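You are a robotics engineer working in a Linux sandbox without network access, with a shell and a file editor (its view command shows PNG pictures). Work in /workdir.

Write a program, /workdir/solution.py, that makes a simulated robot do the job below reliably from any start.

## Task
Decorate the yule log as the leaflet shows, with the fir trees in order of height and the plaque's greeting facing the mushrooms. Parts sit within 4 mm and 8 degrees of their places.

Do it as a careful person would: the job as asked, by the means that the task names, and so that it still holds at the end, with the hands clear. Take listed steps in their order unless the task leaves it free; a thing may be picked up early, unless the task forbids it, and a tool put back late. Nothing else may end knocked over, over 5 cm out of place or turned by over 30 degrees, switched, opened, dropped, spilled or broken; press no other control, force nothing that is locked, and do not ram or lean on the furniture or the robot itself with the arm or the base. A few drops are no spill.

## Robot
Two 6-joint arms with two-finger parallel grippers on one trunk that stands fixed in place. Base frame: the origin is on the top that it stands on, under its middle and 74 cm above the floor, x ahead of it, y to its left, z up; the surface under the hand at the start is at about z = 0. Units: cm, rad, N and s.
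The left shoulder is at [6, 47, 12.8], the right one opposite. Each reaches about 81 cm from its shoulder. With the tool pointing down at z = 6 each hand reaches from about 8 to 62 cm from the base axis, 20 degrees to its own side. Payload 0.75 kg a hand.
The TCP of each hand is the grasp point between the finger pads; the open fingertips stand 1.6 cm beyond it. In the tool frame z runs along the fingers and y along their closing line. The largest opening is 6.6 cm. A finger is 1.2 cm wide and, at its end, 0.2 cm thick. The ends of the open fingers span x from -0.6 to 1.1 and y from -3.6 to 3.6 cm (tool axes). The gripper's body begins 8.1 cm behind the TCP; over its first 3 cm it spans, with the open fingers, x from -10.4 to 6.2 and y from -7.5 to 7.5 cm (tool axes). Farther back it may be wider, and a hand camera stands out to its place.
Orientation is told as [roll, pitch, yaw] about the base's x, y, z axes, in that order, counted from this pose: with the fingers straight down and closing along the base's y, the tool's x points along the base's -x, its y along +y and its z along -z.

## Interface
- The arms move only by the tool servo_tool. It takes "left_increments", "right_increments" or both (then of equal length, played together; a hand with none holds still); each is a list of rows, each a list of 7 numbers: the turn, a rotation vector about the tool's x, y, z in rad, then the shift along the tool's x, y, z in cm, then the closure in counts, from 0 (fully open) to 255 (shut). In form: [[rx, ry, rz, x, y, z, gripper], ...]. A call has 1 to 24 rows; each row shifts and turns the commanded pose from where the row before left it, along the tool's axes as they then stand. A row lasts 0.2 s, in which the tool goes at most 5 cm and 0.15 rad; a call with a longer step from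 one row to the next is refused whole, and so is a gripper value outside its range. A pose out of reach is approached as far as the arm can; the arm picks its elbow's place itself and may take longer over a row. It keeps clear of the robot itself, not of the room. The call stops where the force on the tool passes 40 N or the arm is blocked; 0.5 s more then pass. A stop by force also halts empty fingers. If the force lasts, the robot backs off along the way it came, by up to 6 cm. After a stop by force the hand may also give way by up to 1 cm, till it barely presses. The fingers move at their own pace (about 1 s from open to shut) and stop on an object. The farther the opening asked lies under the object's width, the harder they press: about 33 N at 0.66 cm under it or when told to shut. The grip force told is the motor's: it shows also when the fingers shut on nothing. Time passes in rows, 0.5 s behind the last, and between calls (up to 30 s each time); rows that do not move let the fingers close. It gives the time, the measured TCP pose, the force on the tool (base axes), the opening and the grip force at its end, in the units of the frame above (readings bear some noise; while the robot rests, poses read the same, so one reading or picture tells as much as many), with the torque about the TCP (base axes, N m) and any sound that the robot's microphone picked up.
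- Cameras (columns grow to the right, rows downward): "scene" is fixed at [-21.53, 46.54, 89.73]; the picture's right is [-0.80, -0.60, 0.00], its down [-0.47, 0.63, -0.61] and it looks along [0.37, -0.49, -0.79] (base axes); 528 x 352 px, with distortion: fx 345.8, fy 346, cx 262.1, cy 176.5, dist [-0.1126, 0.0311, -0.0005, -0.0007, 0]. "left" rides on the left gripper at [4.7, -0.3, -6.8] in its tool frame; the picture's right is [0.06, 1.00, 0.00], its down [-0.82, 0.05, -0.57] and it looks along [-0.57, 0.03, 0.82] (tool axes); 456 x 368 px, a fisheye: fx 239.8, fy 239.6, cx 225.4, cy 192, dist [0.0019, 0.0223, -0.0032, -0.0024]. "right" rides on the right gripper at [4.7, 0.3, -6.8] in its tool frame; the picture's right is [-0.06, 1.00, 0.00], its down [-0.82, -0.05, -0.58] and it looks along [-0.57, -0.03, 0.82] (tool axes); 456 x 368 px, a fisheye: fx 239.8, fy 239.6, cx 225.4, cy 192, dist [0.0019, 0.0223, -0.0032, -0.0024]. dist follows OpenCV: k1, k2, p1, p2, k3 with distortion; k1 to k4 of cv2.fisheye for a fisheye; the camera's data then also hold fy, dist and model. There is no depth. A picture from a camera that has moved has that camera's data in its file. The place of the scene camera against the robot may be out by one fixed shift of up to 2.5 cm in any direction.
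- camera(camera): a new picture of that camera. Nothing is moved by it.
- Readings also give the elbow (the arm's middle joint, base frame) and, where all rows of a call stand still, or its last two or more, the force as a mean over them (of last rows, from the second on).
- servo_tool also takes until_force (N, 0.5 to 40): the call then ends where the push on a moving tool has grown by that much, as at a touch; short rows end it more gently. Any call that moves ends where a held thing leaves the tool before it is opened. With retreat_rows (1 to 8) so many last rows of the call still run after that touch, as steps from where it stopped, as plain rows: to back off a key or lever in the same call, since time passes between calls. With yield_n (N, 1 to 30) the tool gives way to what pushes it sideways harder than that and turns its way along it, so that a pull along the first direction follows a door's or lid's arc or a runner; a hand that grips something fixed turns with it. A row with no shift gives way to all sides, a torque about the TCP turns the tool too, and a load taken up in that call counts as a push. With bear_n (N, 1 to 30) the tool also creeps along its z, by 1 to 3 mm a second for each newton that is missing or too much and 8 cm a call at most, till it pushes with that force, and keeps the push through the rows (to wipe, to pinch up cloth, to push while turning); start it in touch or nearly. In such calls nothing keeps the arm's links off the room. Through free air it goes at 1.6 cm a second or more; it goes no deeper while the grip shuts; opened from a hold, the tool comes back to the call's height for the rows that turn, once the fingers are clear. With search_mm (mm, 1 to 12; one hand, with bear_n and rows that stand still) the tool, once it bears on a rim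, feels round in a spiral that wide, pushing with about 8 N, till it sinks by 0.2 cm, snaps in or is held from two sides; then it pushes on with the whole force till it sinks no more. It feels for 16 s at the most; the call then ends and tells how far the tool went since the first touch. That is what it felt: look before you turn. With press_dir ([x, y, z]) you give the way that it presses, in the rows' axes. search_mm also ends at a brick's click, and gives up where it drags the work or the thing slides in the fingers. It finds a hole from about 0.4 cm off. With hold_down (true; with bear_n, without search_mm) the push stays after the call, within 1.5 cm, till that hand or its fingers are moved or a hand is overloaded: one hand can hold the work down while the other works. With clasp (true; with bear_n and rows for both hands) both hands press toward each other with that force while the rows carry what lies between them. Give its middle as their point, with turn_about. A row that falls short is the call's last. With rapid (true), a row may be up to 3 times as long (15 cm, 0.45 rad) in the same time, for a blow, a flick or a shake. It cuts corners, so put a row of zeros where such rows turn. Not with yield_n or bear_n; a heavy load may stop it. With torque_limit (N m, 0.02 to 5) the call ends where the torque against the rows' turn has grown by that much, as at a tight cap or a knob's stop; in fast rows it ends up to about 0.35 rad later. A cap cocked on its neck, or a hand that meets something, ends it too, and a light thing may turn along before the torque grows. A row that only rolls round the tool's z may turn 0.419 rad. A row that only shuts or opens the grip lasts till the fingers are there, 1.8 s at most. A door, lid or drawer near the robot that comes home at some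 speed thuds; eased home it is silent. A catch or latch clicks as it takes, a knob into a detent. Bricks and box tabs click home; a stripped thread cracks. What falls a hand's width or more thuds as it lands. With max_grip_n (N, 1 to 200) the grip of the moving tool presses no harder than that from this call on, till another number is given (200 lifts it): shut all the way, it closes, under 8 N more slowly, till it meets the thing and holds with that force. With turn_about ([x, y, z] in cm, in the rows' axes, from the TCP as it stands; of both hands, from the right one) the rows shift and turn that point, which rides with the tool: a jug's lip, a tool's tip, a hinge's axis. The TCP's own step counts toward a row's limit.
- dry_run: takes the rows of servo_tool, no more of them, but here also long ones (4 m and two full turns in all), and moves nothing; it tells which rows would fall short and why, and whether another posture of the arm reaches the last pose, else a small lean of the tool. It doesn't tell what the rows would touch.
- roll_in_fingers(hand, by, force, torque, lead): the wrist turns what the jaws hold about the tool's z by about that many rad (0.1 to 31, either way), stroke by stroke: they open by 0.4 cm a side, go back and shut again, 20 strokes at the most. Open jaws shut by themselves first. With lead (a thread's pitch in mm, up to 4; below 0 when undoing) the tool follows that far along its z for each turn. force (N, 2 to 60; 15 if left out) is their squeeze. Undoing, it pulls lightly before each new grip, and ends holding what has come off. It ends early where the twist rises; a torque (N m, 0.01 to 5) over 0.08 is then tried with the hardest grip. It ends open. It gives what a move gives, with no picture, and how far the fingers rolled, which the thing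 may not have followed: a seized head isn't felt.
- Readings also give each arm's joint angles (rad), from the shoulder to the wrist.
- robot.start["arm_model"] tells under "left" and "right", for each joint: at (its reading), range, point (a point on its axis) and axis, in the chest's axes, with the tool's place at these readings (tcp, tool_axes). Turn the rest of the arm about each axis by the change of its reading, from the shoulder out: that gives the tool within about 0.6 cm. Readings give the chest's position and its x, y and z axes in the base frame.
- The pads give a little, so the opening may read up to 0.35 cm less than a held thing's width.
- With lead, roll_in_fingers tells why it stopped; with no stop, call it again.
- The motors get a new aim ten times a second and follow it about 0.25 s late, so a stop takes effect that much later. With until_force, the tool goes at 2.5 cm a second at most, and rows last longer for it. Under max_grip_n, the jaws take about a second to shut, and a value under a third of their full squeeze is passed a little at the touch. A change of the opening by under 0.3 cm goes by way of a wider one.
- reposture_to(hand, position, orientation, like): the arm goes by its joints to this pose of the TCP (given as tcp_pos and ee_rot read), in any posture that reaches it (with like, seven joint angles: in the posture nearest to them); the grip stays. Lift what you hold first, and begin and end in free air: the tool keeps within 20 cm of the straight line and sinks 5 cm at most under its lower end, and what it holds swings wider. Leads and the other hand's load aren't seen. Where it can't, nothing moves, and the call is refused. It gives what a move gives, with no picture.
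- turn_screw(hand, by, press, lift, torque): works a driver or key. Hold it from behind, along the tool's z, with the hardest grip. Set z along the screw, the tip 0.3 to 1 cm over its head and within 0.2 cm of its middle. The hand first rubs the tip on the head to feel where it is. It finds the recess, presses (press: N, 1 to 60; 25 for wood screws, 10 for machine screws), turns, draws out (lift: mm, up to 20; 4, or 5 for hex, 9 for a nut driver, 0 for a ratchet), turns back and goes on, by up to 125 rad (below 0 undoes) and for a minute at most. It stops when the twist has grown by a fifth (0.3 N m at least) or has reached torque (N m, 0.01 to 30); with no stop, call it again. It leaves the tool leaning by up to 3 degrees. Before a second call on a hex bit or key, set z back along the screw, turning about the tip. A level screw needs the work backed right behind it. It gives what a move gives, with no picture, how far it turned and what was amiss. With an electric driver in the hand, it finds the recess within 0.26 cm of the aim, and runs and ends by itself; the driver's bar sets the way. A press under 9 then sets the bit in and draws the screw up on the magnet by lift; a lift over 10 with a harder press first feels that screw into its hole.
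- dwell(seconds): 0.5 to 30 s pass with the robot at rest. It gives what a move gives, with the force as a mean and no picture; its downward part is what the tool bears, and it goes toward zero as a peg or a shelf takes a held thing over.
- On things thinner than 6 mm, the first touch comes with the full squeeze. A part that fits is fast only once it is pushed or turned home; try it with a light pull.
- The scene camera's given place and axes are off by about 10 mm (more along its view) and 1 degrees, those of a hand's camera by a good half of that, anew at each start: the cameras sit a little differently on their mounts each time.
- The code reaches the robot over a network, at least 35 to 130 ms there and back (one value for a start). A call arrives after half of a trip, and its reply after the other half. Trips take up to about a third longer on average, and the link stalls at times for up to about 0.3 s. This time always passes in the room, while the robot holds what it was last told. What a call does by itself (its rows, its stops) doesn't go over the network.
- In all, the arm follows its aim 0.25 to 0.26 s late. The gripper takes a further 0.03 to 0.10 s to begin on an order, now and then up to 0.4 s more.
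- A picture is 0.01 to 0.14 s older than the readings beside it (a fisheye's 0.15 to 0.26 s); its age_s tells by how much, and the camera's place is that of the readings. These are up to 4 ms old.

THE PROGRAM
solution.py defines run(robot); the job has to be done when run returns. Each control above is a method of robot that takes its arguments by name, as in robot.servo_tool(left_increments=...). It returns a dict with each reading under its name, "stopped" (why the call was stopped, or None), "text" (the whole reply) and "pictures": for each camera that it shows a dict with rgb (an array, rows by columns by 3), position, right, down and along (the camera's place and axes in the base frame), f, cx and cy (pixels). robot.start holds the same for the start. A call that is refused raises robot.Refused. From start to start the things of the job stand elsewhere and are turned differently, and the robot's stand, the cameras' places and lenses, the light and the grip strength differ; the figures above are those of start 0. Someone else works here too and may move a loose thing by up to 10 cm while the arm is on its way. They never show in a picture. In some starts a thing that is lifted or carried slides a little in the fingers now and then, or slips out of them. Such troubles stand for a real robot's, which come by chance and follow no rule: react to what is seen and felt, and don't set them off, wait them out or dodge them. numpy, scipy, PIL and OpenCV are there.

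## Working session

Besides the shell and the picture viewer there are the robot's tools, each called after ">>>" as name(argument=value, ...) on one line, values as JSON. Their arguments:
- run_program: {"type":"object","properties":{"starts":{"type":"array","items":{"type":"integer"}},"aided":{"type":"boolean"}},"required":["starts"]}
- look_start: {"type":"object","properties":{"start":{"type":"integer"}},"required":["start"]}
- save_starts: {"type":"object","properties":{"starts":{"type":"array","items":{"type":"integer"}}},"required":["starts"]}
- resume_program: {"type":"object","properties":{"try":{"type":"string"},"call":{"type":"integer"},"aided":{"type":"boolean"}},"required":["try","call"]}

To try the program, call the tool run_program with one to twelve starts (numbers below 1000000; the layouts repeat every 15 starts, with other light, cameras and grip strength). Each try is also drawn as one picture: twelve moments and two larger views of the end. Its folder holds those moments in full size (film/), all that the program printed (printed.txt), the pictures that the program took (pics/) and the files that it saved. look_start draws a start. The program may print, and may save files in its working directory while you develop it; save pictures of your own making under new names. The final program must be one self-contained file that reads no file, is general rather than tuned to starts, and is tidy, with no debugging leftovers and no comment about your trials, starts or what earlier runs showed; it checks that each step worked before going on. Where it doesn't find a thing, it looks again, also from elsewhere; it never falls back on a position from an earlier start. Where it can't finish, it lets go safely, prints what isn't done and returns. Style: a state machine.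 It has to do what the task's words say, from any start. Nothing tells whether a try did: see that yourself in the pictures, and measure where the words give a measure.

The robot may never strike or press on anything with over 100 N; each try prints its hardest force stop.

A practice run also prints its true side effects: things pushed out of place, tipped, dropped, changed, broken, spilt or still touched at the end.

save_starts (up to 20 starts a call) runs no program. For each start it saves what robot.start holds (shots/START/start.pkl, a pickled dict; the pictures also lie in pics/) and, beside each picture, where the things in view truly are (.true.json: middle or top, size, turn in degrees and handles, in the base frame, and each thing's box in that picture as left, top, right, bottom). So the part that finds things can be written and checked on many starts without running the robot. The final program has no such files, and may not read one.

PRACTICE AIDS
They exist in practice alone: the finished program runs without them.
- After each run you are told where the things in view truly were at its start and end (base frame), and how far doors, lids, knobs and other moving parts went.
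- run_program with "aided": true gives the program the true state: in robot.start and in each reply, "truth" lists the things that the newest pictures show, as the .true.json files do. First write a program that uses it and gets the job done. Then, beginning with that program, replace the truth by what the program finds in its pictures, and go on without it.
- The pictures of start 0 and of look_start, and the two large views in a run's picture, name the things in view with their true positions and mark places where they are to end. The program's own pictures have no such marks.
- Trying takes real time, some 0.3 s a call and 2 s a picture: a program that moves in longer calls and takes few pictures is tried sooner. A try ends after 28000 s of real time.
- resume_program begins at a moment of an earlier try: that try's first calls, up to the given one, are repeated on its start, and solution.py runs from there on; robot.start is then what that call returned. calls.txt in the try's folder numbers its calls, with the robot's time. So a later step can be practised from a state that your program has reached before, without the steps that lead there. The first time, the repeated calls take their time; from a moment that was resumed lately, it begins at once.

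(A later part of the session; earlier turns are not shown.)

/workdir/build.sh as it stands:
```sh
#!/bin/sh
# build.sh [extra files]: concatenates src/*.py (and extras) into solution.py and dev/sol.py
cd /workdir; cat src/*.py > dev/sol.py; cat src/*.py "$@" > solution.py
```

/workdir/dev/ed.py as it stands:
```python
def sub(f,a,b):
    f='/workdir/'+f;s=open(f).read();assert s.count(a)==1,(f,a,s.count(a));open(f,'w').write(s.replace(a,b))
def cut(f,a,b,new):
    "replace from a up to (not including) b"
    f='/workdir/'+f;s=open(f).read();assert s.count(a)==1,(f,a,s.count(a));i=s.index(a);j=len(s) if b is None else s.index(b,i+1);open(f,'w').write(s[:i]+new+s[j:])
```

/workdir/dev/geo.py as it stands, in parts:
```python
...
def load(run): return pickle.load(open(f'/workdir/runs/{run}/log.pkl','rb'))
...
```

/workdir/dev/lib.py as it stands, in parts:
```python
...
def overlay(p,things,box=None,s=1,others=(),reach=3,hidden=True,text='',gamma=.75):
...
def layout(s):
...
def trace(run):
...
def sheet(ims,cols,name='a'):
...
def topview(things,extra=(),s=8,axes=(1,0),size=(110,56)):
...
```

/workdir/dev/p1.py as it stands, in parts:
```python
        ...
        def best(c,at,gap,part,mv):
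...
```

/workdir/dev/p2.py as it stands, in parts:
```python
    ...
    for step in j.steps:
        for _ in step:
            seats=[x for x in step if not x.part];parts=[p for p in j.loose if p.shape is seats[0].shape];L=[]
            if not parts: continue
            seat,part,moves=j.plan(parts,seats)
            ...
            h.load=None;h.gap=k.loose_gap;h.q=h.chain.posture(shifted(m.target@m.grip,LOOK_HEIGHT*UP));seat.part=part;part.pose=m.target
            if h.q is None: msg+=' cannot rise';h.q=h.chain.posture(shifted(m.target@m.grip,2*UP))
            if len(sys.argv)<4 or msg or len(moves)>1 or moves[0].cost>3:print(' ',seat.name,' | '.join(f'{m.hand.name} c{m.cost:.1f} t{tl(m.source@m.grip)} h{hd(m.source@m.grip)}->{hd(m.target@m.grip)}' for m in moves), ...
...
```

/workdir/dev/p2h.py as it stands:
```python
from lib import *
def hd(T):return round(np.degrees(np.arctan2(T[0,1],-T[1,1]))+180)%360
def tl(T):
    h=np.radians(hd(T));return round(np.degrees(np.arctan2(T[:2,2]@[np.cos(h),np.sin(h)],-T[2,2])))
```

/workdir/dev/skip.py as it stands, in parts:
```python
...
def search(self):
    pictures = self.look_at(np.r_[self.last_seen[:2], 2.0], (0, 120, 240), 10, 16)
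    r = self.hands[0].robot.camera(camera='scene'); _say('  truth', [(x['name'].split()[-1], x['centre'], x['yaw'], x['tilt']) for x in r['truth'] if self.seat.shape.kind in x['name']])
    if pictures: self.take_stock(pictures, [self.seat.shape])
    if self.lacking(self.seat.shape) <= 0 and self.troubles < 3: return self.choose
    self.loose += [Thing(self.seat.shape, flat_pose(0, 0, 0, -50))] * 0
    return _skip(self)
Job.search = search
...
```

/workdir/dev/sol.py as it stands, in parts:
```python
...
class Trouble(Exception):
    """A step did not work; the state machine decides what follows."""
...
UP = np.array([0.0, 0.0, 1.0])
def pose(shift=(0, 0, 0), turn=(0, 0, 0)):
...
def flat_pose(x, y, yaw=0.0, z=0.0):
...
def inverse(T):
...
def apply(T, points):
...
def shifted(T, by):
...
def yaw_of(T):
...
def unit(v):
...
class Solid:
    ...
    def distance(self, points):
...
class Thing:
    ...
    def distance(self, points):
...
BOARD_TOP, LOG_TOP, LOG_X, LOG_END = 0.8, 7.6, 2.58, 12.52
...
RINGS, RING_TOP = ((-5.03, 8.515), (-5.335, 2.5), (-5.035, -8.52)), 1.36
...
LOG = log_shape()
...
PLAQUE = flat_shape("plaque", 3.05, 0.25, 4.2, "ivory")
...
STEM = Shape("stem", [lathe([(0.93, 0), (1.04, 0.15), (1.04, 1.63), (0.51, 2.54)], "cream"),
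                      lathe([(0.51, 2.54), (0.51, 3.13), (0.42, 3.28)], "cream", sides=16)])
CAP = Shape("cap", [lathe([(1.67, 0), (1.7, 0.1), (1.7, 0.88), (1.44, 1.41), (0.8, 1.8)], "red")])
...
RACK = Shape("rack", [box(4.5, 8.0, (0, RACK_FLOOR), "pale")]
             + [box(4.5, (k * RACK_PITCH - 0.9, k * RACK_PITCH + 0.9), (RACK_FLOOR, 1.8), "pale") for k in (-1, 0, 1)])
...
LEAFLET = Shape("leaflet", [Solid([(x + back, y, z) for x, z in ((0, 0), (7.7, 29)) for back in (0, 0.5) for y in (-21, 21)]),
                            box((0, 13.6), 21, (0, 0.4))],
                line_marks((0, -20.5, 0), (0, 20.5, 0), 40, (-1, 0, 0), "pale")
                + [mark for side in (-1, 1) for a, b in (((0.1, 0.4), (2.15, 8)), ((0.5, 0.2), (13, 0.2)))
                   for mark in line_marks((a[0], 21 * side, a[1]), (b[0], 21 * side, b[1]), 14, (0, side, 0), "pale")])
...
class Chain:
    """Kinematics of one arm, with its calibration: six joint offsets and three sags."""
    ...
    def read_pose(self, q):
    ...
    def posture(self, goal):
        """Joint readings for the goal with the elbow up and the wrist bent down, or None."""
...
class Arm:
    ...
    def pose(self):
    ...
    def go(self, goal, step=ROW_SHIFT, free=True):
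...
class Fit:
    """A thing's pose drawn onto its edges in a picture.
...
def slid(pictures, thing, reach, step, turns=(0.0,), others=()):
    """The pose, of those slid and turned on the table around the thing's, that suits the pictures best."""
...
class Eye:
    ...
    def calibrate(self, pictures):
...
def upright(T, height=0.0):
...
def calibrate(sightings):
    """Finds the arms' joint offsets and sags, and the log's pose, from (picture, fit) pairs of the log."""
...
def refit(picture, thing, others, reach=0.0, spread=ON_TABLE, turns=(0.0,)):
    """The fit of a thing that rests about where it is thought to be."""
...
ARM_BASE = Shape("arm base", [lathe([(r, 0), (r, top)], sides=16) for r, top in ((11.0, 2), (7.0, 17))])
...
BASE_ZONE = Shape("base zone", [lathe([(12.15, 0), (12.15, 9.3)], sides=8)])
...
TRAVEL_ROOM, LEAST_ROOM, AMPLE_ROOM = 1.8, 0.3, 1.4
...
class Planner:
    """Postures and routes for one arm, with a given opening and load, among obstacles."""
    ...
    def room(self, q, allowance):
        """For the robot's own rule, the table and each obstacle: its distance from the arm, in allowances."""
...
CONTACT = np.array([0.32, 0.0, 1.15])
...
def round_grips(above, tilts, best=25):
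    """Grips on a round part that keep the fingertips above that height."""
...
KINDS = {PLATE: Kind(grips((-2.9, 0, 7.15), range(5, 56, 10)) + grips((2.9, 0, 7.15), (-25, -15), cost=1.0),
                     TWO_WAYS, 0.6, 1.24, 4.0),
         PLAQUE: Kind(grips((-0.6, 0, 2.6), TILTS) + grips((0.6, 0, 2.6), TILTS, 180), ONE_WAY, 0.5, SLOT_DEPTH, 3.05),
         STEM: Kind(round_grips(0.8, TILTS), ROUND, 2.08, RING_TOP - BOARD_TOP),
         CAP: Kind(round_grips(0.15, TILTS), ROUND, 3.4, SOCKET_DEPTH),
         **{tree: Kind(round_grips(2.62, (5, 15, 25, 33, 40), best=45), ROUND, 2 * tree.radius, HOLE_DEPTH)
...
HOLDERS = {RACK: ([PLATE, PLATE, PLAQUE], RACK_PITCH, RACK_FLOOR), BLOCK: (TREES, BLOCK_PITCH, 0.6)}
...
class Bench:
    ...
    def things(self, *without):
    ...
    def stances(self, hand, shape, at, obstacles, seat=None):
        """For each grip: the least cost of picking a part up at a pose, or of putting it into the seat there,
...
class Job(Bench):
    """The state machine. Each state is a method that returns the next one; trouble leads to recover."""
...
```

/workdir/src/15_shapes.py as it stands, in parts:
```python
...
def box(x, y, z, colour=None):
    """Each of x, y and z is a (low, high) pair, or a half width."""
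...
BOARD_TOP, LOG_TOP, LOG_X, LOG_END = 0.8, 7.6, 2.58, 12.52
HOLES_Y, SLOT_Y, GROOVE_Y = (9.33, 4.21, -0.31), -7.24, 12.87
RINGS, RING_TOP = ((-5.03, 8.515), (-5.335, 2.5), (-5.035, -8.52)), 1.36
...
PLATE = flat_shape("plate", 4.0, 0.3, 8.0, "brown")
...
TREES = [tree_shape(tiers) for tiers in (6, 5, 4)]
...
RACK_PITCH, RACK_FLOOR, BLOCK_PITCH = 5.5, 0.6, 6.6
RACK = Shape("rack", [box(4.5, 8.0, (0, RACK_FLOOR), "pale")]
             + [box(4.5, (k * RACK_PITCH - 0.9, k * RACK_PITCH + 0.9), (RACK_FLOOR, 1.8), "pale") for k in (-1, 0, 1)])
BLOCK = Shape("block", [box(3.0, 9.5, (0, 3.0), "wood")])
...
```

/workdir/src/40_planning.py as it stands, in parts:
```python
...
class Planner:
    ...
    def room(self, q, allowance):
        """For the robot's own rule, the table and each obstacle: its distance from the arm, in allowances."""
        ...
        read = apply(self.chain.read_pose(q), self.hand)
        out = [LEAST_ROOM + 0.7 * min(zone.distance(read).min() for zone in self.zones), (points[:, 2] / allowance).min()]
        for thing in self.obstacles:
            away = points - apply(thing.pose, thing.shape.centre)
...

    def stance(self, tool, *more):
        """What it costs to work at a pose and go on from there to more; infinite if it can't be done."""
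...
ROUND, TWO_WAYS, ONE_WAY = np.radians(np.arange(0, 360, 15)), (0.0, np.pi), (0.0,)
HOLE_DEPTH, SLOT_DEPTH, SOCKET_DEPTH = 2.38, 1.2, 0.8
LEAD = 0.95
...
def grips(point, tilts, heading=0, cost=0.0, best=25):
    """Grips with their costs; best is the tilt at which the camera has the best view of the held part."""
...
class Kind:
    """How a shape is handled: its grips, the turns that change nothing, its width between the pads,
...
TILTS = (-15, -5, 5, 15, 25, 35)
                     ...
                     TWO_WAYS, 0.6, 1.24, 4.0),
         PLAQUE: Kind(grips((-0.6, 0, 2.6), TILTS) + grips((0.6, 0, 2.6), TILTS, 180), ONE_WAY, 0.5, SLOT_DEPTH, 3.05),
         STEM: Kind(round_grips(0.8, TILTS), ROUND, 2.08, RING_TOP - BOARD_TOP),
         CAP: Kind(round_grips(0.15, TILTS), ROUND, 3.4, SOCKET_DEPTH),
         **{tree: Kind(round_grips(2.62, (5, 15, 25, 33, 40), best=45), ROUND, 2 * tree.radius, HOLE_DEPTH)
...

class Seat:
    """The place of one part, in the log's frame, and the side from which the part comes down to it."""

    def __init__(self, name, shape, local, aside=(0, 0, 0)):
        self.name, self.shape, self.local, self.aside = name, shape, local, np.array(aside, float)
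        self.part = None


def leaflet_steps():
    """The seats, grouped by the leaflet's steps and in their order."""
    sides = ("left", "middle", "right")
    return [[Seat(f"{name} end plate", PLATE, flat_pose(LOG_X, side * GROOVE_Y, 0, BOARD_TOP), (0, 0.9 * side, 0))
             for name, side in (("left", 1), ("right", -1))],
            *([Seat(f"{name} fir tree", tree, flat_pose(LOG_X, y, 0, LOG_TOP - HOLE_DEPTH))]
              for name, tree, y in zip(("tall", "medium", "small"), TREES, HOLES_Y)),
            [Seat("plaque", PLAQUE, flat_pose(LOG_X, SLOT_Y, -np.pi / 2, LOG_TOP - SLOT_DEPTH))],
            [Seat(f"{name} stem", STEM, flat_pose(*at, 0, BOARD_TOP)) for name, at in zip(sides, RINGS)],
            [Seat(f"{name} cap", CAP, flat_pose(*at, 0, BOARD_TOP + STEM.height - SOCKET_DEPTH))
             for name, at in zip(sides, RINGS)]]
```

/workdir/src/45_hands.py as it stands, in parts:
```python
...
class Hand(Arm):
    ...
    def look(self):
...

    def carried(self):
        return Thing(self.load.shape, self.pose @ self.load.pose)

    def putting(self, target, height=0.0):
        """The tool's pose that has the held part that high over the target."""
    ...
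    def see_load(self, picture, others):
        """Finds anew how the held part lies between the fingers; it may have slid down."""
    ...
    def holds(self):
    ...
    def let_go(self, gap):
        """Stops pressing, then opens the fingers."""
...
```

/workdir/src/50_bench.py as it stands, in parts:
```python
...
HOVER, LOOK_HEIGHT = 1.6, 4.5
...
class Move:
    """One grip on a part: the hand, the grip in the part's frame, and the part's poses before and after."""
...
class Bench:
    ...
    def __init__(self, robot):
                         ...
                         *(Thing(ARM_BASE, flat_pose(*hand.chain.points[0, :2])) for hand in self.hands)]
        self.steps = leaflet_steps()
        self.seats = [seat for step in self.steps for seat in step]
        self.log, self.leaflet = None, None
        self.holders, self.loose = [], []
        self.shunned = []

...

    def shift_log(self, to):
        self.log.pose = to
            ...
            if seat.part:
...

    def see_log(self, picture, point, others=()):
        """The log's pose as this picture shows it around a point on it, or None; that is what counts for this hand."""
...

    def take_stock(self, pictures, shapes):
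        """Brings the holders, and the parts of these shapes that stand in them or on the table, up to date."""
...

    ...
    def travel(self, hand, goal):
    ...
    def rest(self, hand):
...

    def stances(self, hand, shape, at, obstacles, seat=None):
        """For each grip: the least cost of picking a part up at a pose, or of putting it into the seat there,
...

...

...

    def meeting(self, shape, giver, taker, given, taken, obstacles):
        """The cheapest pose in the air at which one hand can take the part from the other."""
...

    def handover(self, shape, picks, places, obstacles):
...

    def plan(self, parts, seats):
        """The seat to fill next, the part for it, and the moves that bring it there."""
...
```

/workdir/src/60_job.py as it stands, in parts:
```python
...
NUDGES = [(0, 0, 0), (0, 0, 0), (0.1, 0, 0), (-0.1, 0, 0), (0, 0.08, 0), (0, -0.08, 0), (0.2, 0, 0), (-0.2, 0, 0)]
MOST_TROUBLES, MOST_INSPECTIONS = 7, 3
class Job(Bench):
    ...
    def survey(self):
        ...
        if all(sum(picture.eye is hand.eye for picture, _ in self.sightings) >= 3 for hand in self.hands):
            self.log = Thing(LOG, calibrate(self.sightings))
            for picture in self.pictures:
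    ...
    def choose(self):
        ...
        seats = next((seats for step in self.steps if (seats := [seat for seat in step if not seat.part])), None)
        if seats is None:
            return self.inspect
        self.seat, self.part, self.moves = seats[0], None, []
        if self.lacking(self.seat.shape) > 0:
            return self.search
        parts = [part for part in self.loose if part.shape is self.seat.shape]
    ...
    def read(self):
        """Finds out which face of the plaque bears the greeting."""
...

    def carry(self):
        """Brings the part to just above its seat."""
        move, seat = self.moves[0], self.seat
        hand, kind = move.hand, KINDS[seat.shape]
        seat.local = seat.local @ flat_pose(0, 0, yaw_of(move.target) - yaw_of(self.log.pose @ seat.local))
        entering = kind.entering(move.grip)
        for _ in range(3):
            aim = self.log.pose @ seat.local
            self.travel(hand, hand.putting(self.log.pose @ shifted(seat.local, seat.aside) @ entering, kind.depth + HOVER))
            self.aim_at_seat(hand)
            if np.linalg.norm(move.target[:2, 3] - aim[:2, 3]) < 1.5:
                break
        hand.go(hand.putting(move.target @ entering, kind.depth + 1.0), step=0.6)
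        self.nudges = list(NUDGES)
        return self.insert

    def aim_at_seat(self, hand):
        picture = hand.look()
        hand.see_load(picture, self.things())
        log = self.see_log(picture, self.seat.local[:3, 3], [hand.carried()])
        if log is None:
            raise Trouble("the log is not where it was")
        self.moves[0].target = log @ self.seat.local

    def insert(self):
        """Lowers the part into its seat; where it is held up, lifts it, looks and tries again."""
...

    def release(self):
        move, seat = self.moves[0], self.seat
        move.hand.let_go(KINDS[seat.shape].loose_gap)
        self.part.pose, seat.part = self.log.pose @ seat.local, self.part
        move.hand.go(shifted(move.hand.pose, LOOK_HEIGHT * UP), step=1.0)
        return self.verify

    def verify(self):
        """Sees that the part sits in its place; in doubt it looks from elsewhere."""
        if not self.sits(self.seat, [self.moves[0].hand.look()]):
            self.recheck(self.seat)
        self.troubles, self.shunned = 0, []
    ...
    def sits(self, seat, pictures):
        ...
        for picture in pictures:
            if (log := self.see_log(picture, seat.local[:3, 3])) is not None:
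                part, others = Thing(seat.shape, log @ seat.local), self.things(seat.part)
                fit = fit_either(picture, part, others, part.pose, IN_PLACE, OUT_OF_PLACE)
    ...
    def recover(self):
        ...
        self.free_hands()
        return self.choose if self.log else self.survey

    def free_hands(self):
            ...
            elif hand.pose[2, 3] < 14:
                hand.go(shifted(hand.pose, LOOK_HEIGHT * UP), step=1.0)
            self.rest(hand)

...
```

View /workdir/view/a.png

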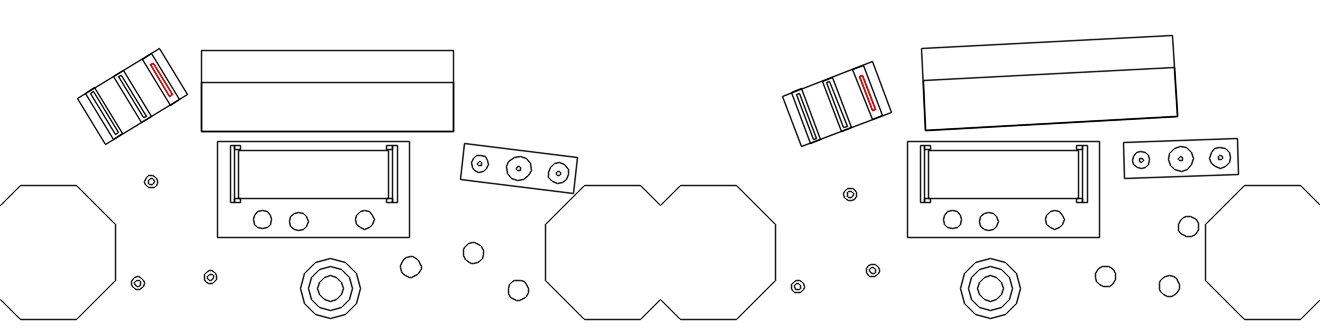

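```bash
cd /workdir/dev; python - <<'E'
from lib import *
st,rows=pickle.load(open('self2.pkl','rb'));c=Chain(st,'right')
r=[(Planner(c,[],g).room(q,1.0)[0]-LEAST_ROOM)/.7 for k,g,q,w in rows if k=='base' and q[0]<2.35 and abs(q[5])<2.9 and Planner(c,[Thing(ARM_BASE,flat_pose(6,-47))],g).room(q,1.0)[2]>0];print(len(r),np.percentile(r,[5,25,50,75,90,95,99]))
E
(python p2.py 0 1 2 3 4 5 6 > /tmp/a.txt &  python p2.py 7 8 9 10 11 12 13 14 > /tmp/b.txt; wait); cat /tmp/a.txt /tmp/b.txt | cut -c1-130 | grep -v "^[0-9]"
```

```text
452 [-1.67 -1.21 -0.89 -0.65 -0.41 -0.25  0.86]
== start 0 16
  right end plate left c0.6 t55 h35->240 | right c5.2 t35 h60->0 [15. -5.] [12, 25, 9, 11, 16] 
  right cap right c3.1 t-15 h102->180  [9, 13] 
== start 1 16
  right end plate left c0.6 t55 h14->240 | right c5.2 t35 h60->0 [15. -5.] [11, 25, 9, 11, 16] 
== start 2 16
  right end plate left c0.6 t55 h6->240 | right c5.2 t35 h60->0 [19. -5.] [12, 25, 8, 11, 16] 
  left cap right c3.2 t15 h289->0  [17, 13, 23] 
== start 3 16
  right end plate left c0.6 t55 h21->240 | right c5.2 t35 h60->0 [19. -5.] [11, 25, 8, 11, 12] 
== start 4 16
  right end plate left c0.6 t55 h8->240 | right c5.2 t35 h60->0 [19. -5.] [12, 26, 8, 11, 16] 
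  left stem left c3.1 t35 h238->300  [12, 20] 
== start 5 16
  right end plate left c0.6 t55 h191->240 | right c5.2 t35 h60->0 [15. -5.] [12, 23, 9, 11, 16] 
  left cap right c6.2 t-15 h54->135  [12, 22] 
== start 6 16
  right end plate left c1.1 t55 h31->240 | right c5.2 t35 h60->0 [15. -5.] [11, 25, 9, 11, 12] 
  NO PLAN plaque [34.8 28.2]
== start 7 16
  right end plate left c0.9 t-25 h357->60 | right c5.1 t35 h60->0 [19.  5.] [5, 19, 11, 10, 18] 
  left cap right c6.3 t-15 h103->135  [9, 27] 
== start 8 16
  right end plate left c0.9 t-25 h358->60 | right c5.1 t35 h60->0 [19. -5.] [7, 26, 8, 13, 17] 
== start 9 16
  right end plate left c0.6 t55 h21->240 | right c5.2 t35 h60->0 [15. -5.] [11, 25, 9, 11, 15] 
  NO PLAN plaque [32.6 20.5]
== start 10 16
  right end plate left c0.6 t55 h180->240 | right c5.2 t35 h60->0 [15. -5.] [12, 22, 9, 11, 15] 
  right cap right c3.1 t-15 h79->180  [15, 7, 13] 
== start 11 16
  right end plate left c0.6 t55 h198->240 | right c5.2 t35 h60->0 [15. -5.] [12, 24, 9, 11, 15] 
== start 12 16
  right end plate left c0.7 t55 h339->240 | right c5.2 t35 h60->0 [15. -5.] [11, 24, 9, 11, 16] 
  NO PLAN middle cap [ 11.5 -35.9]
== start 13 16
  right end plate left c0.6 t55 h9->240 | right c5.2 t35 h60->0 [15. -5.] [12, 25, 9, 11, 16] 
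== start 14 16
  right end plate left c0.6 t55 h32->240 | right c5.2 t35 h60->0 [15. -5.] [12, 26, 9, 11, 15] 
  plaque left c3.1 t5 h32->270  [11, 8, 23] 
```

```bash
cd /workdir/dev; cat > p8.py <<'E'
from lib import *
from p2h import hd,tl
st,T=layout(12);c=Chain(st,'right');cap=[t for t in T if t.shape is CAP and t.pose[1,3]<-35][0];ob=[t for t in T if t is not cap]+[Thing(ARM_BASE,flat_pose(6,-47))]
ims=[topview(ob+[Thing(BASE_ZONE,flat_pose(6,-47,np.pi/8))],[cap],s=6)]
for gap in(5.6,4.8):
  P=Planner(c,ob,gap)
  for tilt in(-35,-25,-15,-5,5,15,25,35,45):
    g=round_grips(.15,[tilt])[0][1];best=[]
    for a in range(0,360,10):
        tool=cap.pose@flat_pose(0,0,np.radians(a))@g;q=c.posture(tool)
        if q is None: continue
        r=P.room(q,P.allowance);best.append((round((r[0]-.3)/.7,2),round(r[1:].min(),2),hd(tool)))
    print(gap,tilt,sorted([b for b in best if b[1]>.3])[-3:])
sheet(ims,1)
E
python p8.py | sed 's/np.float64//g'
```

```text
5.6 -35 [((-0.62), (0.57), 86), ((-0.12), (0.6), 76), ((0.38), (0.6), 66)]
5.6 -25 [((-0.09), (0.6), 76), ((0.4), (0.31), 56), ((0.41), (0.6), 66)]
5.6 -15 [((-0.27), (0.6), 76), ((-0.14), (0.6), 56), ((-0.14), (0.6), 66)]
5.6 -5 []
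5.6 5 []
5.6 15 []
5.6 25 []
5.6 35 []
5.6 45 []
4.8 -35 [((-0.65), (0.6), 86), ((-0.21), (0.6), 76), ((0.22), (0.6), 66)]
4.8 -25 [((-0.19), (0.6), 76), ((0.25), (0.6), 66), ((0.32), (0.31), 56)]
4.8 -15 [((-0.37), (0.6), 76), ((-0.14), (0.6), 56), ((-0.14), (0.6), 66)]
4.8 -5 [((-2.22), (0.32), 36)]
4.8 5 []
4.8 15 []
4.8 25 []
4.8 35 []
4.8 45 []
```

```bash
cd /workdir/dev; python - <<'E'
from ed import *
sub('src/40_planning.py','''        out = [LEAST_ROOM + 0.7 * min(zone.distance(read).min() for zone in self.zones), (points[:, 2] / allowance).min()]
''','''        apart = min(zone.distance(read).min() for zone in self.zones)
        out = [LEAST_ROOM + (0.02 + 0.7 * apart if apart > 0 else max(0.02 + 0.05 * apart, 0) + min(apart + 0.4, 0)),
               (points[:, 2] / allowance).min()]
''')
sub('src/40_planning.py','''         PLAQUE: Kind(grips((-0.6, 0, 2.6), TILTS) + grips((0.6, 0, 2.6), TILTS, 180), ONE_WAY, 0.5, SLOT_DEPTH, 3.05),
         STEM: Kind(round_grips(0.8, TILTS), ROUND, 2.08, RING_TOP - BOARD_TOP),
         CAP: Kind(round_grips(0.15, TILTS), ROUND, 3.4, SOCKET_DEPTH),''','''         PLAQUE: Kind([option for side in (-1, 1) for option in grips((0.6 * side, 0, 2.6), TILTS, 90 + 90 * side)
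                       + grips((2.2 * side, 0, 3.3), range(-5, 56, 10), 90 + 90 * side, cost=1.0)],
                      ONE_WAY, 0.5, SLOT_DEPTH, 3.05),
         STEM: Kind(round_grips(0.8, (-25, *TILTS)), ROUND, 2.08, RING_TOP - BOARD_TOP),
         CAP: Kind(round_grips(0.15, (-25, *TILTS)), ROUND, 3.4, SOCKET_DEPTH),''')
sub('src/40_planning.py','HOLE_DEPTH, SLOT_DEPTH, SOCKET_DEPTH = 2.38, 1.2, 0.8','HOLE_DEPTH, SLOT_DEPTH, SOCKET_DEPTH = 2.38, 1.2, 0.72')
E
cd ..; ./build.sh; cd dev; (python p2.py 6 > /tmp/a.txt &  python p2.py 9 12 > /tmp/b.txt; wait); cat /tmp/a.txt /tmp/b.txt | cut -c1-130 | grep "==\|plaque\|cap"
```

```text
== start 6 16
  NO PLAN plaque [34.8 28.2]
  right cap right c1.6 t15 h257->0  [12, 12, 31] 
  middle cap right c1.1 t5 h127->345  [11, 19] 
  left cap left c1.1 t25 h207->345  [14, 17, 30] 
== start 9 16
  NO PLAN plaque [32.6 20.5]
  middle cap right c2.2 t5 h322->330  [8, 20] 
  right cap right c2.1 t35 h301->30  [14, 13] 
  left cap right c1.3 t5 h102->15  [8, 18] 
== start 12 16
  plaque left c0.1 t15 h339->270  [11, 8, 20] 
  middle cap right c4.9 t-5 h106->0  [17, 9, 20] 
  right cap right c3.6 t-25 h66->210  [15, 16] 
  left cap right c1.4 t5 h72->15  [10, 18] 
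```

```bash
cd /workdir/dev; cat > p9.py <<'E'
from lib import *
from p2h import hd,tl
class R:pass
for s in(6,9):
    st,T=layout(s);r=R();r.start=st;j=Job(r)
    j.log=[t for t in T if t.shape is LOG][0];j.leaflet=[t for t in T if t.shape is LEAFLET][0];j.holders=[t for t in T if t.shape in HOLDERS];j.loose=[t for t in T if t.shape in (PLAQUE,STEM,CAP)]
    for seat in j.seats[:5]: seat.part=Thing(seat.shape,j.log.pose@seat.local)
    seat=j.seats[5];part=[p for p in j.loose if p.shape is PLAQUE][0];K=KINDS[PLAQUE]
    for h in j.hands:
        a=j.stances(h,PLAQUE,part.pose,j.things(part));b=j.stances(h,PLAQUE,j.log.pose@seat.local,j.things(part),seat)
        d=lambda g:f'{apply(g,CONTACT)[0]:.1f}/{tl(g)}'
        print(s,h.name,'pick',[f'{d(g)}:{c:.1f}' for (_,g),(c,_) in zip(K.grips,a) if c<99]);print('   place',[f'{d(g)}:{c:.1f}' for (_,g),(c,_) in zip(K.grips,b) if c<99])
E
python p9.py | tr -d "'"
```

```text
6 left pick [0.6/5:1.4, 2.2/-5:1.3]
   place [-0.6/-5:0.1, -0.6/5:0.0, -0.6/15:0.0, -0.6/25:0.3, -2.2/-5:0.0, -2.2/5:0.0, -2.2/15:0.0, -2.2/25:0.4, -2.2/35:1.5, 0.6/-15:0.2, 0.6/-5:0.2]
6 right pick []
   place [-0.6/-15:0.2, -0.6/-5:0.2, -0.6/5:0.2, -0.6/15:0.2, -2.2/-5:0.2, -2.2/5:0.2, -2.2/15:0.2, 0.6/-15:0.0, 0.6/-5:0.0, 0.6/5:0.0, 0.6/15:0.0, 0.6/25:0.2, 0.6/35:0.4, 2.2/-5:0.0, 2.2/5:0.0, 2.2/15:0.0, 2.2/25:0.2, 2.2/35:0.4, 2.2/45:0.6, 2.2/55:0.7]
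9 left pick [0.6/-5:1.0, 0.6/5:0.1, 0.6/15:1.0, 2.2/-5:0.2, 2.2/5:0.1]
   place [-0.6/5:0.3, -0.6/15:0.0, -0.6/25:0.3, -2.2/5:0.1, -2.2/15:0.0, -2.2/25:0.3, -2.2/35:1.5, 0.6/-15:0.4]
9 right pick []
   place [-0.6/-15:0.2, -0.6/-5:0.2, -0.6/5:0.2, -0.6/15:0.2, -0.6/25:0.4, -2.2/-5:0.2, -2.2/5:0.2, -2.2/15:0.2, -2.2/25:0.5, 0.6/-15:0.0, 0.6/-5:0.0, 0.6/5:0.0, 0.6/15:0.0, 0.6/25:0.2, 0.6/35:0.4, 2.2/-5:0.0, 2.2/5:0.0, 2.2/15:0.0, 2.2/25:0.2, 2.2/35:0.4, 2.2/45:0.5, 2.2/55:0.6]
```

```bash
cd /workdir/dev; python - <<'E'
from lib import *
ims=[]
for run in('016_start32','016_start41','016_start43'):
    P=trace(run);Q=[p for p in P if p.d['state']=='fetch' and p.d['seat']=='plaque'][:1]+[p for p in P if p.d['state']=='read'][-1:]
    for p in Q:
        r=[t for t in p.things if t.shape is RACK][0];f=refit(p,r,[t for t in p.things if t is not r]);print(f.matched,f.expected,f.twist)
        ims.append(overlay(p,[Thing(RACK,f.pose)],(20,0,440,260),1.5,others=p.things[:0],gamma=1.0))
sheet(ims,2)
E
```

```text
153 177 [ 0.09  0.05 -0.02  0.01  0.    0.01]
30 67 [ 0.09  0.04 -0.11  0.   -0.    0.01]
135 152 [ 0.17  0.1  -0.05  0.    0.    0.01]
28 63 [ 0.11 -0.41  0.03  0.   -0.    0.  ]
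124 144 [ 0.08  0.15 -0.07  0.    0.    0.  ]
24 63 [-0.04  0.12 -0.1   0.    0.    0.  ]
```

View /workdir/view/a.png

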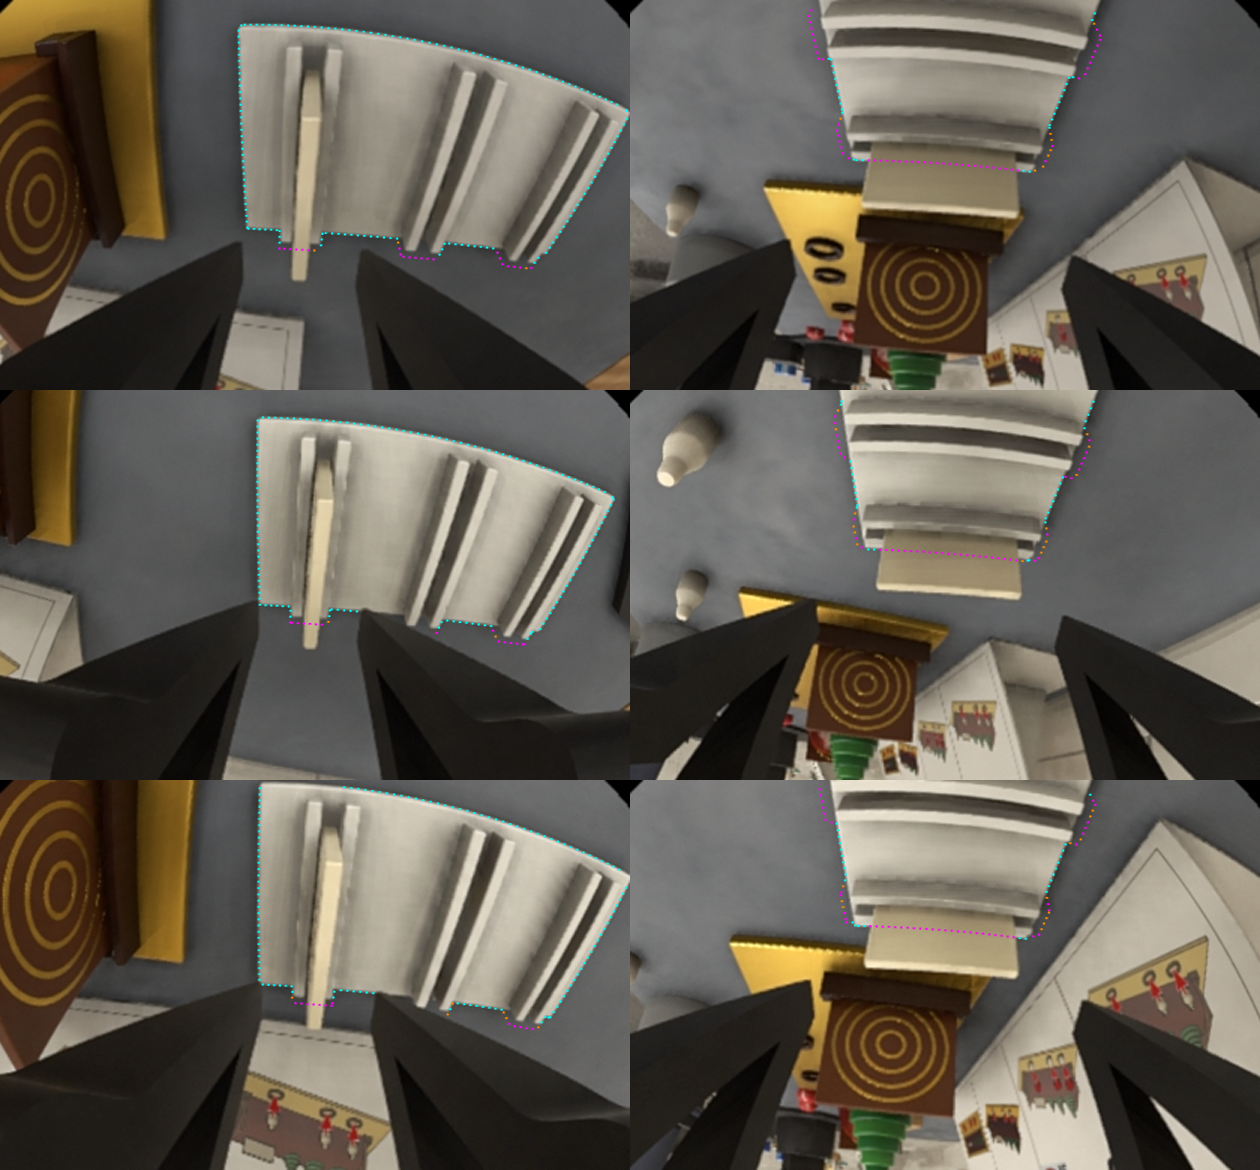

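```bash
cd /workdir/dev; python - <<'E'
from ed import *
sub('src/15_shapes.py','box(4.5, (k * RACK_PITCH - 0.9, k * RACK_PITCH + 0.9), (RACK_FLOOR, 1.8), "pale")','box(4.0, (k * RACK_PITCH - 0.85, k * RACK_PITCH + 0.85), (RACK_FLOOR, 1.8), "pale")')
sub('src/40_planning.py','''         PLAQUE: Kind([option for side in (-1, 1) for option in grips((0.6 * side, 0, 2.6), TILTS, 90 + 90 * side)
                       + grips((2.2 * side, 0, 3.3), range(-5, 56, 10), 90 + 90 * side, cost=1.0)],
                      ONE_WAY, 0.5, SLOT_DEPTH, 3.05),''','''         PLAQUE: Kind(grips((-0.6, 0, 2.6), TILTS) + grips((0.6, 0, 2.6), TILTS, 180), ONE_WAY, 0.5, SLOT_DEPTH, 3.05),''')
cut('src/40_planning.py','class Seat:',None,'''class Seat:
    """The place of one part, in the frame of its anchor, and the side from which the part comes down to it."""

    def __init__(self, name, shape, anchor, local, aside=(0, 0, 0)):
        self.name, self.shape, self.anchor, self.local = name, shape, anchor, local
        self.aside, self.part = np.array(aside, float), None

    @property
    def pose(self):
        return self.anchor.pose @ self.local


def leaflet_steps(log):
    """The seats, grouped by the leaflet's steps and in their order."""
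    sides = ("left", "middle", "right")
    return [[Seat(f"{name} end plate", PLATE, log, flat_pose(LOG_X, side * GROOVE_Y, 0, BOARD_TOP), (0, 0.9 * side, 0))
             for name, side in (("left", 1), ("right", -1))],
            *([Seat(f"{name} fir tree", tree, log, flat_pose(LOG_X, y, 0, LOG_TOP - HOLE_DEPTH))]
              for name, tree, y in zip(("tall", "medium", "small"), TREES, HOLES_Y)),
            [Seat("plaque", PLAQUE, log, flat_pose(LOG_X, SLOT_Y, -np.pi / 2, LOG_TOP - SLOT_DEPTH))],
            [Seat(f"{name} stem", STEM, log, flat_pose(*at, 0, BOARD_TOP)) for name, at in zip(sides, RINGS)],
            [Seat(f"{name} cap", CAP, log, flat_pose(*at, 0, BOARD_TOP + STEM.height - SOCKET_DEPTH))
             for name, at in zip(sides, RINGS)]]
''')
sub('src/50_bench.py','''        self.steps = leaflet_steps()
        self.seats = [seat for step in self.steps for seat in step]
        self.log, self.leaflet = None, None
''','''        self.log, self.leaflet = Thing(LOG), None
        self.steps = leaflet_steps(self.log)
        self.seats = [seat for step in self.steps for seat in step]
''')
cut('src/50_bench.py','    def shift_log(','    def take_stock(','''    def see_seat(self, picture, seat, others=()):
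        """A seat's pose as this picture shows it, or None; that is what counts for the hand that took the picture."""
        anchor = seat.anchor
        others, near = [*self.things(anchor), *others], anchor.pose
        for reach in (0, 1.5, 11):
            if reach:
                near = slid([picture], anchor, reach, 0.25 + reach / 25, np.radians(np.arange(-3, 4) * (1 + reach / 2)), others)[0]
            fit = Fit(picture, Thing(anchor.shape, near), (0.4, 0.4, 0.25, 0.006, 0.006, 0.02), (10, 6, 4, 3, 2, 2),
                      others, pivot=near @ pose(seat.local[:3, 3]))
            if fit.holds(30, 0.55):
                anchor.pose = upright(fit.pose)
                for filled in (other for other in self.seats if other.part):
                    filled.part.pose = filled.pose
                return fit.pose @ seat.local
        return None

''')
cut('src/50_bench.py','    def plan(self',None,'''    def single(self, shape, picks, places):
        """The cheapest way to bring a part from one pose to another in one grip."""
        return min((Move(cost + pick[0] + place[0], hand, grip, pick[1], place[1]) for hand in self.hands
                    for (cost, grip), pick, place in zip(KINDS[shape].grips, picks[hand], places[hand])),
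                   key=lambda move: move.cost)

    def parking(self, part, picks, places):
        """A free place in the part's holder from which it can be gripped better, and the move that brings it there."""
        shape, obstacles, best = part.shape, self.things(part), (np.inf, None, None)
        for holder in self.holders:
            contents, pitch, floor = HOLDERS[holder.shape]
            for k, turn in itertools.product((-1, 0, 1), TWO_WAYS if shape in contents else ()):
                spot = Seat(shape.kind, shape, holder, flat_pose(0, k * pitch, turn, floor))
                if all(other.distance(spot.pose[:3, 3]) > 1.5 for other in self.loose if other is not part):
                    there = self.single(shape, picks, self.stances(shape, spot.pose, obstacles, spot))
                    onward = self.single(shape, self.stances(shape, spot.pose, obstacles), places)
                    best = min(best, (there.cost + onward.cost, spot, [there]), key=lambda option: option[0])
        return best[1:]

    def plan(self, parts, seats):
        """The seat to fill next, the part for it, and the moves that bring it there."""
        shape = seats[0].shape
        picks = {part: self.stances(shape, part.pose, self.things(part)) for part in parts}
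        places = {seat: self.stances(shape, seat.pose, self.things(*parts), seat) for seat in seats}
        ways = {}
        for part, seat in itertools.product(parts, seats):
            move = self.single(shape, picks[part], places[seat])
            ways[part, seat] = [move] if move.cost < np.inf else self.handover(shape, picks[part], places[seat], self.things(part))

        def cost_of(pair):
            return sum(move.cost for move in ways[pair]) if ways[pair] else 100

        count = min(len(parts), len(seats))
        pairs = min((list(zip(some, chosen)) for some in itertools.permutations(parts, count)
                     for chosen in itertools.combinations(seats, count)), key=lambda pairs: sum(map(cost_of, pairs)))
        part, seat = max(pairs, key=lambda pair: cost_of(pair) if ways[pair] else -1)
        if not ways[part, seat]:
            spot, moves = self.parking(part, picks[part], places[seat])
            return spot or seat, part, moves
        return seat, part, ways[part, seat]
''')
cut('src/50_bench.py','    def stances(','    def meeting(','''    def stances(self, shape, at, obstacles, seat=None):
        """For each hand and grip: the least cost of picking a part up at a pose, or of putting it into the seat
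        there, and the turned pose that gives that cost."""
        kind = KINDS[shape]
        planners = {hand: Planner(hand.chain, obstacles, kind.loose_gap if seat else kind.open_gap) for hand in self.hands}

        def cost(hand, turned, grip):
            more = [shifted(turned @ grip, LOOK_HEIGHT * UP)]
            if seat and kind.half:
                entering = turned @ kind.entering(grip) @ grip
                more += [shifted(entering, (kind.depth - 0.6) * UP), shifted(entering, seat.aside + (kind.depth + HOVER) * UP)]
            tried = sum(who is hand and np.abs(inverse(tool) @ turned @ grip - np.eye(4)).max(axis=0) @ (1, 1, 1, 0.1) < 0.8
                        for who, tool in self.shunned)
            return planners[hand].stance(turned @ grip, *more) + 3 * tried

        return {hand: [min(((cost(hand, at @ turn, grip), at @ turn) for turn in kind.turns), key=lambda pair: pair[0])
                       for _, grip in kind.grips] for hand in self.hands}

''')
J='src/60_job.py'
sub(J,'self.log = Thing(LOG, calibrate(self.sightings))','self.log.pose = calibrate(self.sightings)')
cut(J,'    def carry(self):','    def insert(','''    def carry(self):
        """Brings the part to just above its seat."""
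        move, seat = self.moves[0], self.seat
        hand, kind = move.hand, KINDS[seat.shape]
        seat.local = seat.local @ flat_pose(0, 0, yaw_of(move.target) - yaw_of(seat.pose))
        entering = kind.entering(move.grip)
        for _ in range(3):
            aim = seat.pose
            self.travel(hand, hand.putting(shifted(aim, seat.aside) @ entering, kind.depth + HOVER))
            self.aim_at_seat(hand)
            if np.linalg.norm(move.target[:2, 3] - aim[:2, 3]) < 1.5:
                break
        hand.go(hand.putting(move.target @ entering, kind.depth + 1.0), step=0.6)
        self.nudges = list(NUDGES)
        return self.insert

    def aim_at_seat(self, hand):
        picture = hand.look()
        hand.see_load(picture, self.things())
        target = self.see_seat(picture, self.seat, [hand.carried()])
        if target is None:
            raise Trouble(f"the {self.seat.anchor.shape.kind} is not where it was")
        self.moves[0].target = target

''')
cut(J,'    def release(self):','    def verify(','''    def release(self):
        """Lets go of the part and rises clear of it."""
        hand, seat = self.moves[0].hand, self.seat
        hand.let_go(KINDS[seat.shape].loose_gap)
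        self.part.pose, seat.part = seat.pose, self.part
        if seat not in self.seats:
            self.loose.append(self.part)
        hand.go(shifted(hand.pose, LOOK_HEIGHT * UP), step=1.0)
        return self.verify if seat in self.seats else self.choose

''')
sub(J,'''            if (log := self.see_log(picture, seat.local[:3, 3])) is not None:
                part, others = Thing(seat.shape, log @ seat.local), self.things(seat.part)''','''            if (place := self.see_seat(picture, seat)) is not None:
                part, others = Thing(seat.shape, place), self.things(seat.part)''')
sub(J,'return self.choose if self.log else self.survey','return self.choose if self.leaflet else self.survey')
sub(J,'''                hand.go(shifted(hand.pose, LOOK_HEIGHT * UP), step=1.0)
            self.rest(hand)''','''                hand.go(shifted(hand.pose, LOOK_HEIGHT * UP + hand.way_out()), step=1.0)
            self.rest(hand)''')
sub('src/45_hands.py','''    def carried(self):''','''    def way_out(self):
        """A small step away from its own base or the mast, if the hand has come that near to one."""
        planner = Planner(self.chain, [], self.gap)
        points = apply(self.chain.read_pose(self.q), planner.hand)
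        zone = min(planner.zones, key=lambda zone: zone.distance(points).min())
        nearest = points[zone.distance(points).argmin()]
        return unit((nearest - zone.pose[:3, 3]) * (1, 1, 0)) * (zone.distance(nearest) < 0.3)

    def carried(self):''')
sub('dev/p2.py',"j.log=[t for t in T if t.shape is LOG][0];","j.log.pose=[t for t in T if t.shape is LOG][0].pose;")
sub('dev/p2.py',"        for _ in step:\n","        while any(not x.part for x in step):\n")
sub('dev/p2.py',"if not parts: continue","if not parts: break")
sub('dev/p2.py',"            if h.q is None:","            if seat not in j.seats: j.loose.append(part);msg+=' PARKED'\n            if h.q is None:")
sub('dev/skip.py',"self.loose += [Thing(self.seat.shape, flat_pose(0, 0, 0, -50))] * 0\n    ","")
E
cd ..; ./build.sh; cd dev; (python p2.py 6 > /tmp/a.txt &  python p2.py 9 > /tmp/b.txt; wait); cat /tmp/a.txt /tmp/b.txt | cut -c1-130 | grep "==\|plaque"; grep -n "log" reg.py | head
```

```text
== start 6 16
  plaque left c1.7 t5 h211->31  [12, 12, 27]  PARKED
  plaque left c0.2 t15 h211->270  [15, 28] 
== start 9 16
  plaque left c0.5 t5 h201->21  [11, 9, 21]  PARKED
  plaque left c0.2 t15 h201->270  [17, 26] 
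6:    st,_=pickle.load(open(f'/workdir/runs/007_start{s}/log.pkl','rb'));r=R();r.start=st;b=Bench(r);S=[]
8:        eyes[c].calibrate(P[c]);S+=sight_log([p for p in P[c] if p.tag[0]=='l' or 1][2:-2])
9:    b.log=Thing(LOG,calibrate(S));A=P['left']+P['right']
11:    b.leaflet=find_leaflet(A,b.log);b.take_stock(A,KINDS)
13:    print(s,len(S),np.array([f.share for _,f in S]),'log %.2f leaflet %.2f'%(err(b.log),err(b.leaflet)),'lack',[k.kind for k in KINDS if b.lacking(k)],'max',round(max(map(err,b.loose+b.holders)),2),round(time.time()-t0))
```

```bash
cd /workdir/dev; python - <<'E'
from ed import *
sub('src/60_job.py','''            self.loose.append(self.part)
        hand.go(''','''            self.loose.append(self.part)
            self.troubles += 1
        hand.go(''')
sub('src/60_job.py','''        if seats is None:
            return self.inspect
''','''        if seats is None:
            return self.inspect
        if self.troubles > MOST_TROUBLES:
            return self.finish
''')
sub('dev/reg.py','b.log=Thing(LOG,calibrate(S))','b.log.pose=calibrate(S)')
E
cd ..; ./build.sh dev/trace.py dev/skip.py; python -c "import ast;ast.parse(open('solution.py').read())"
```

```text
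(no output)
```

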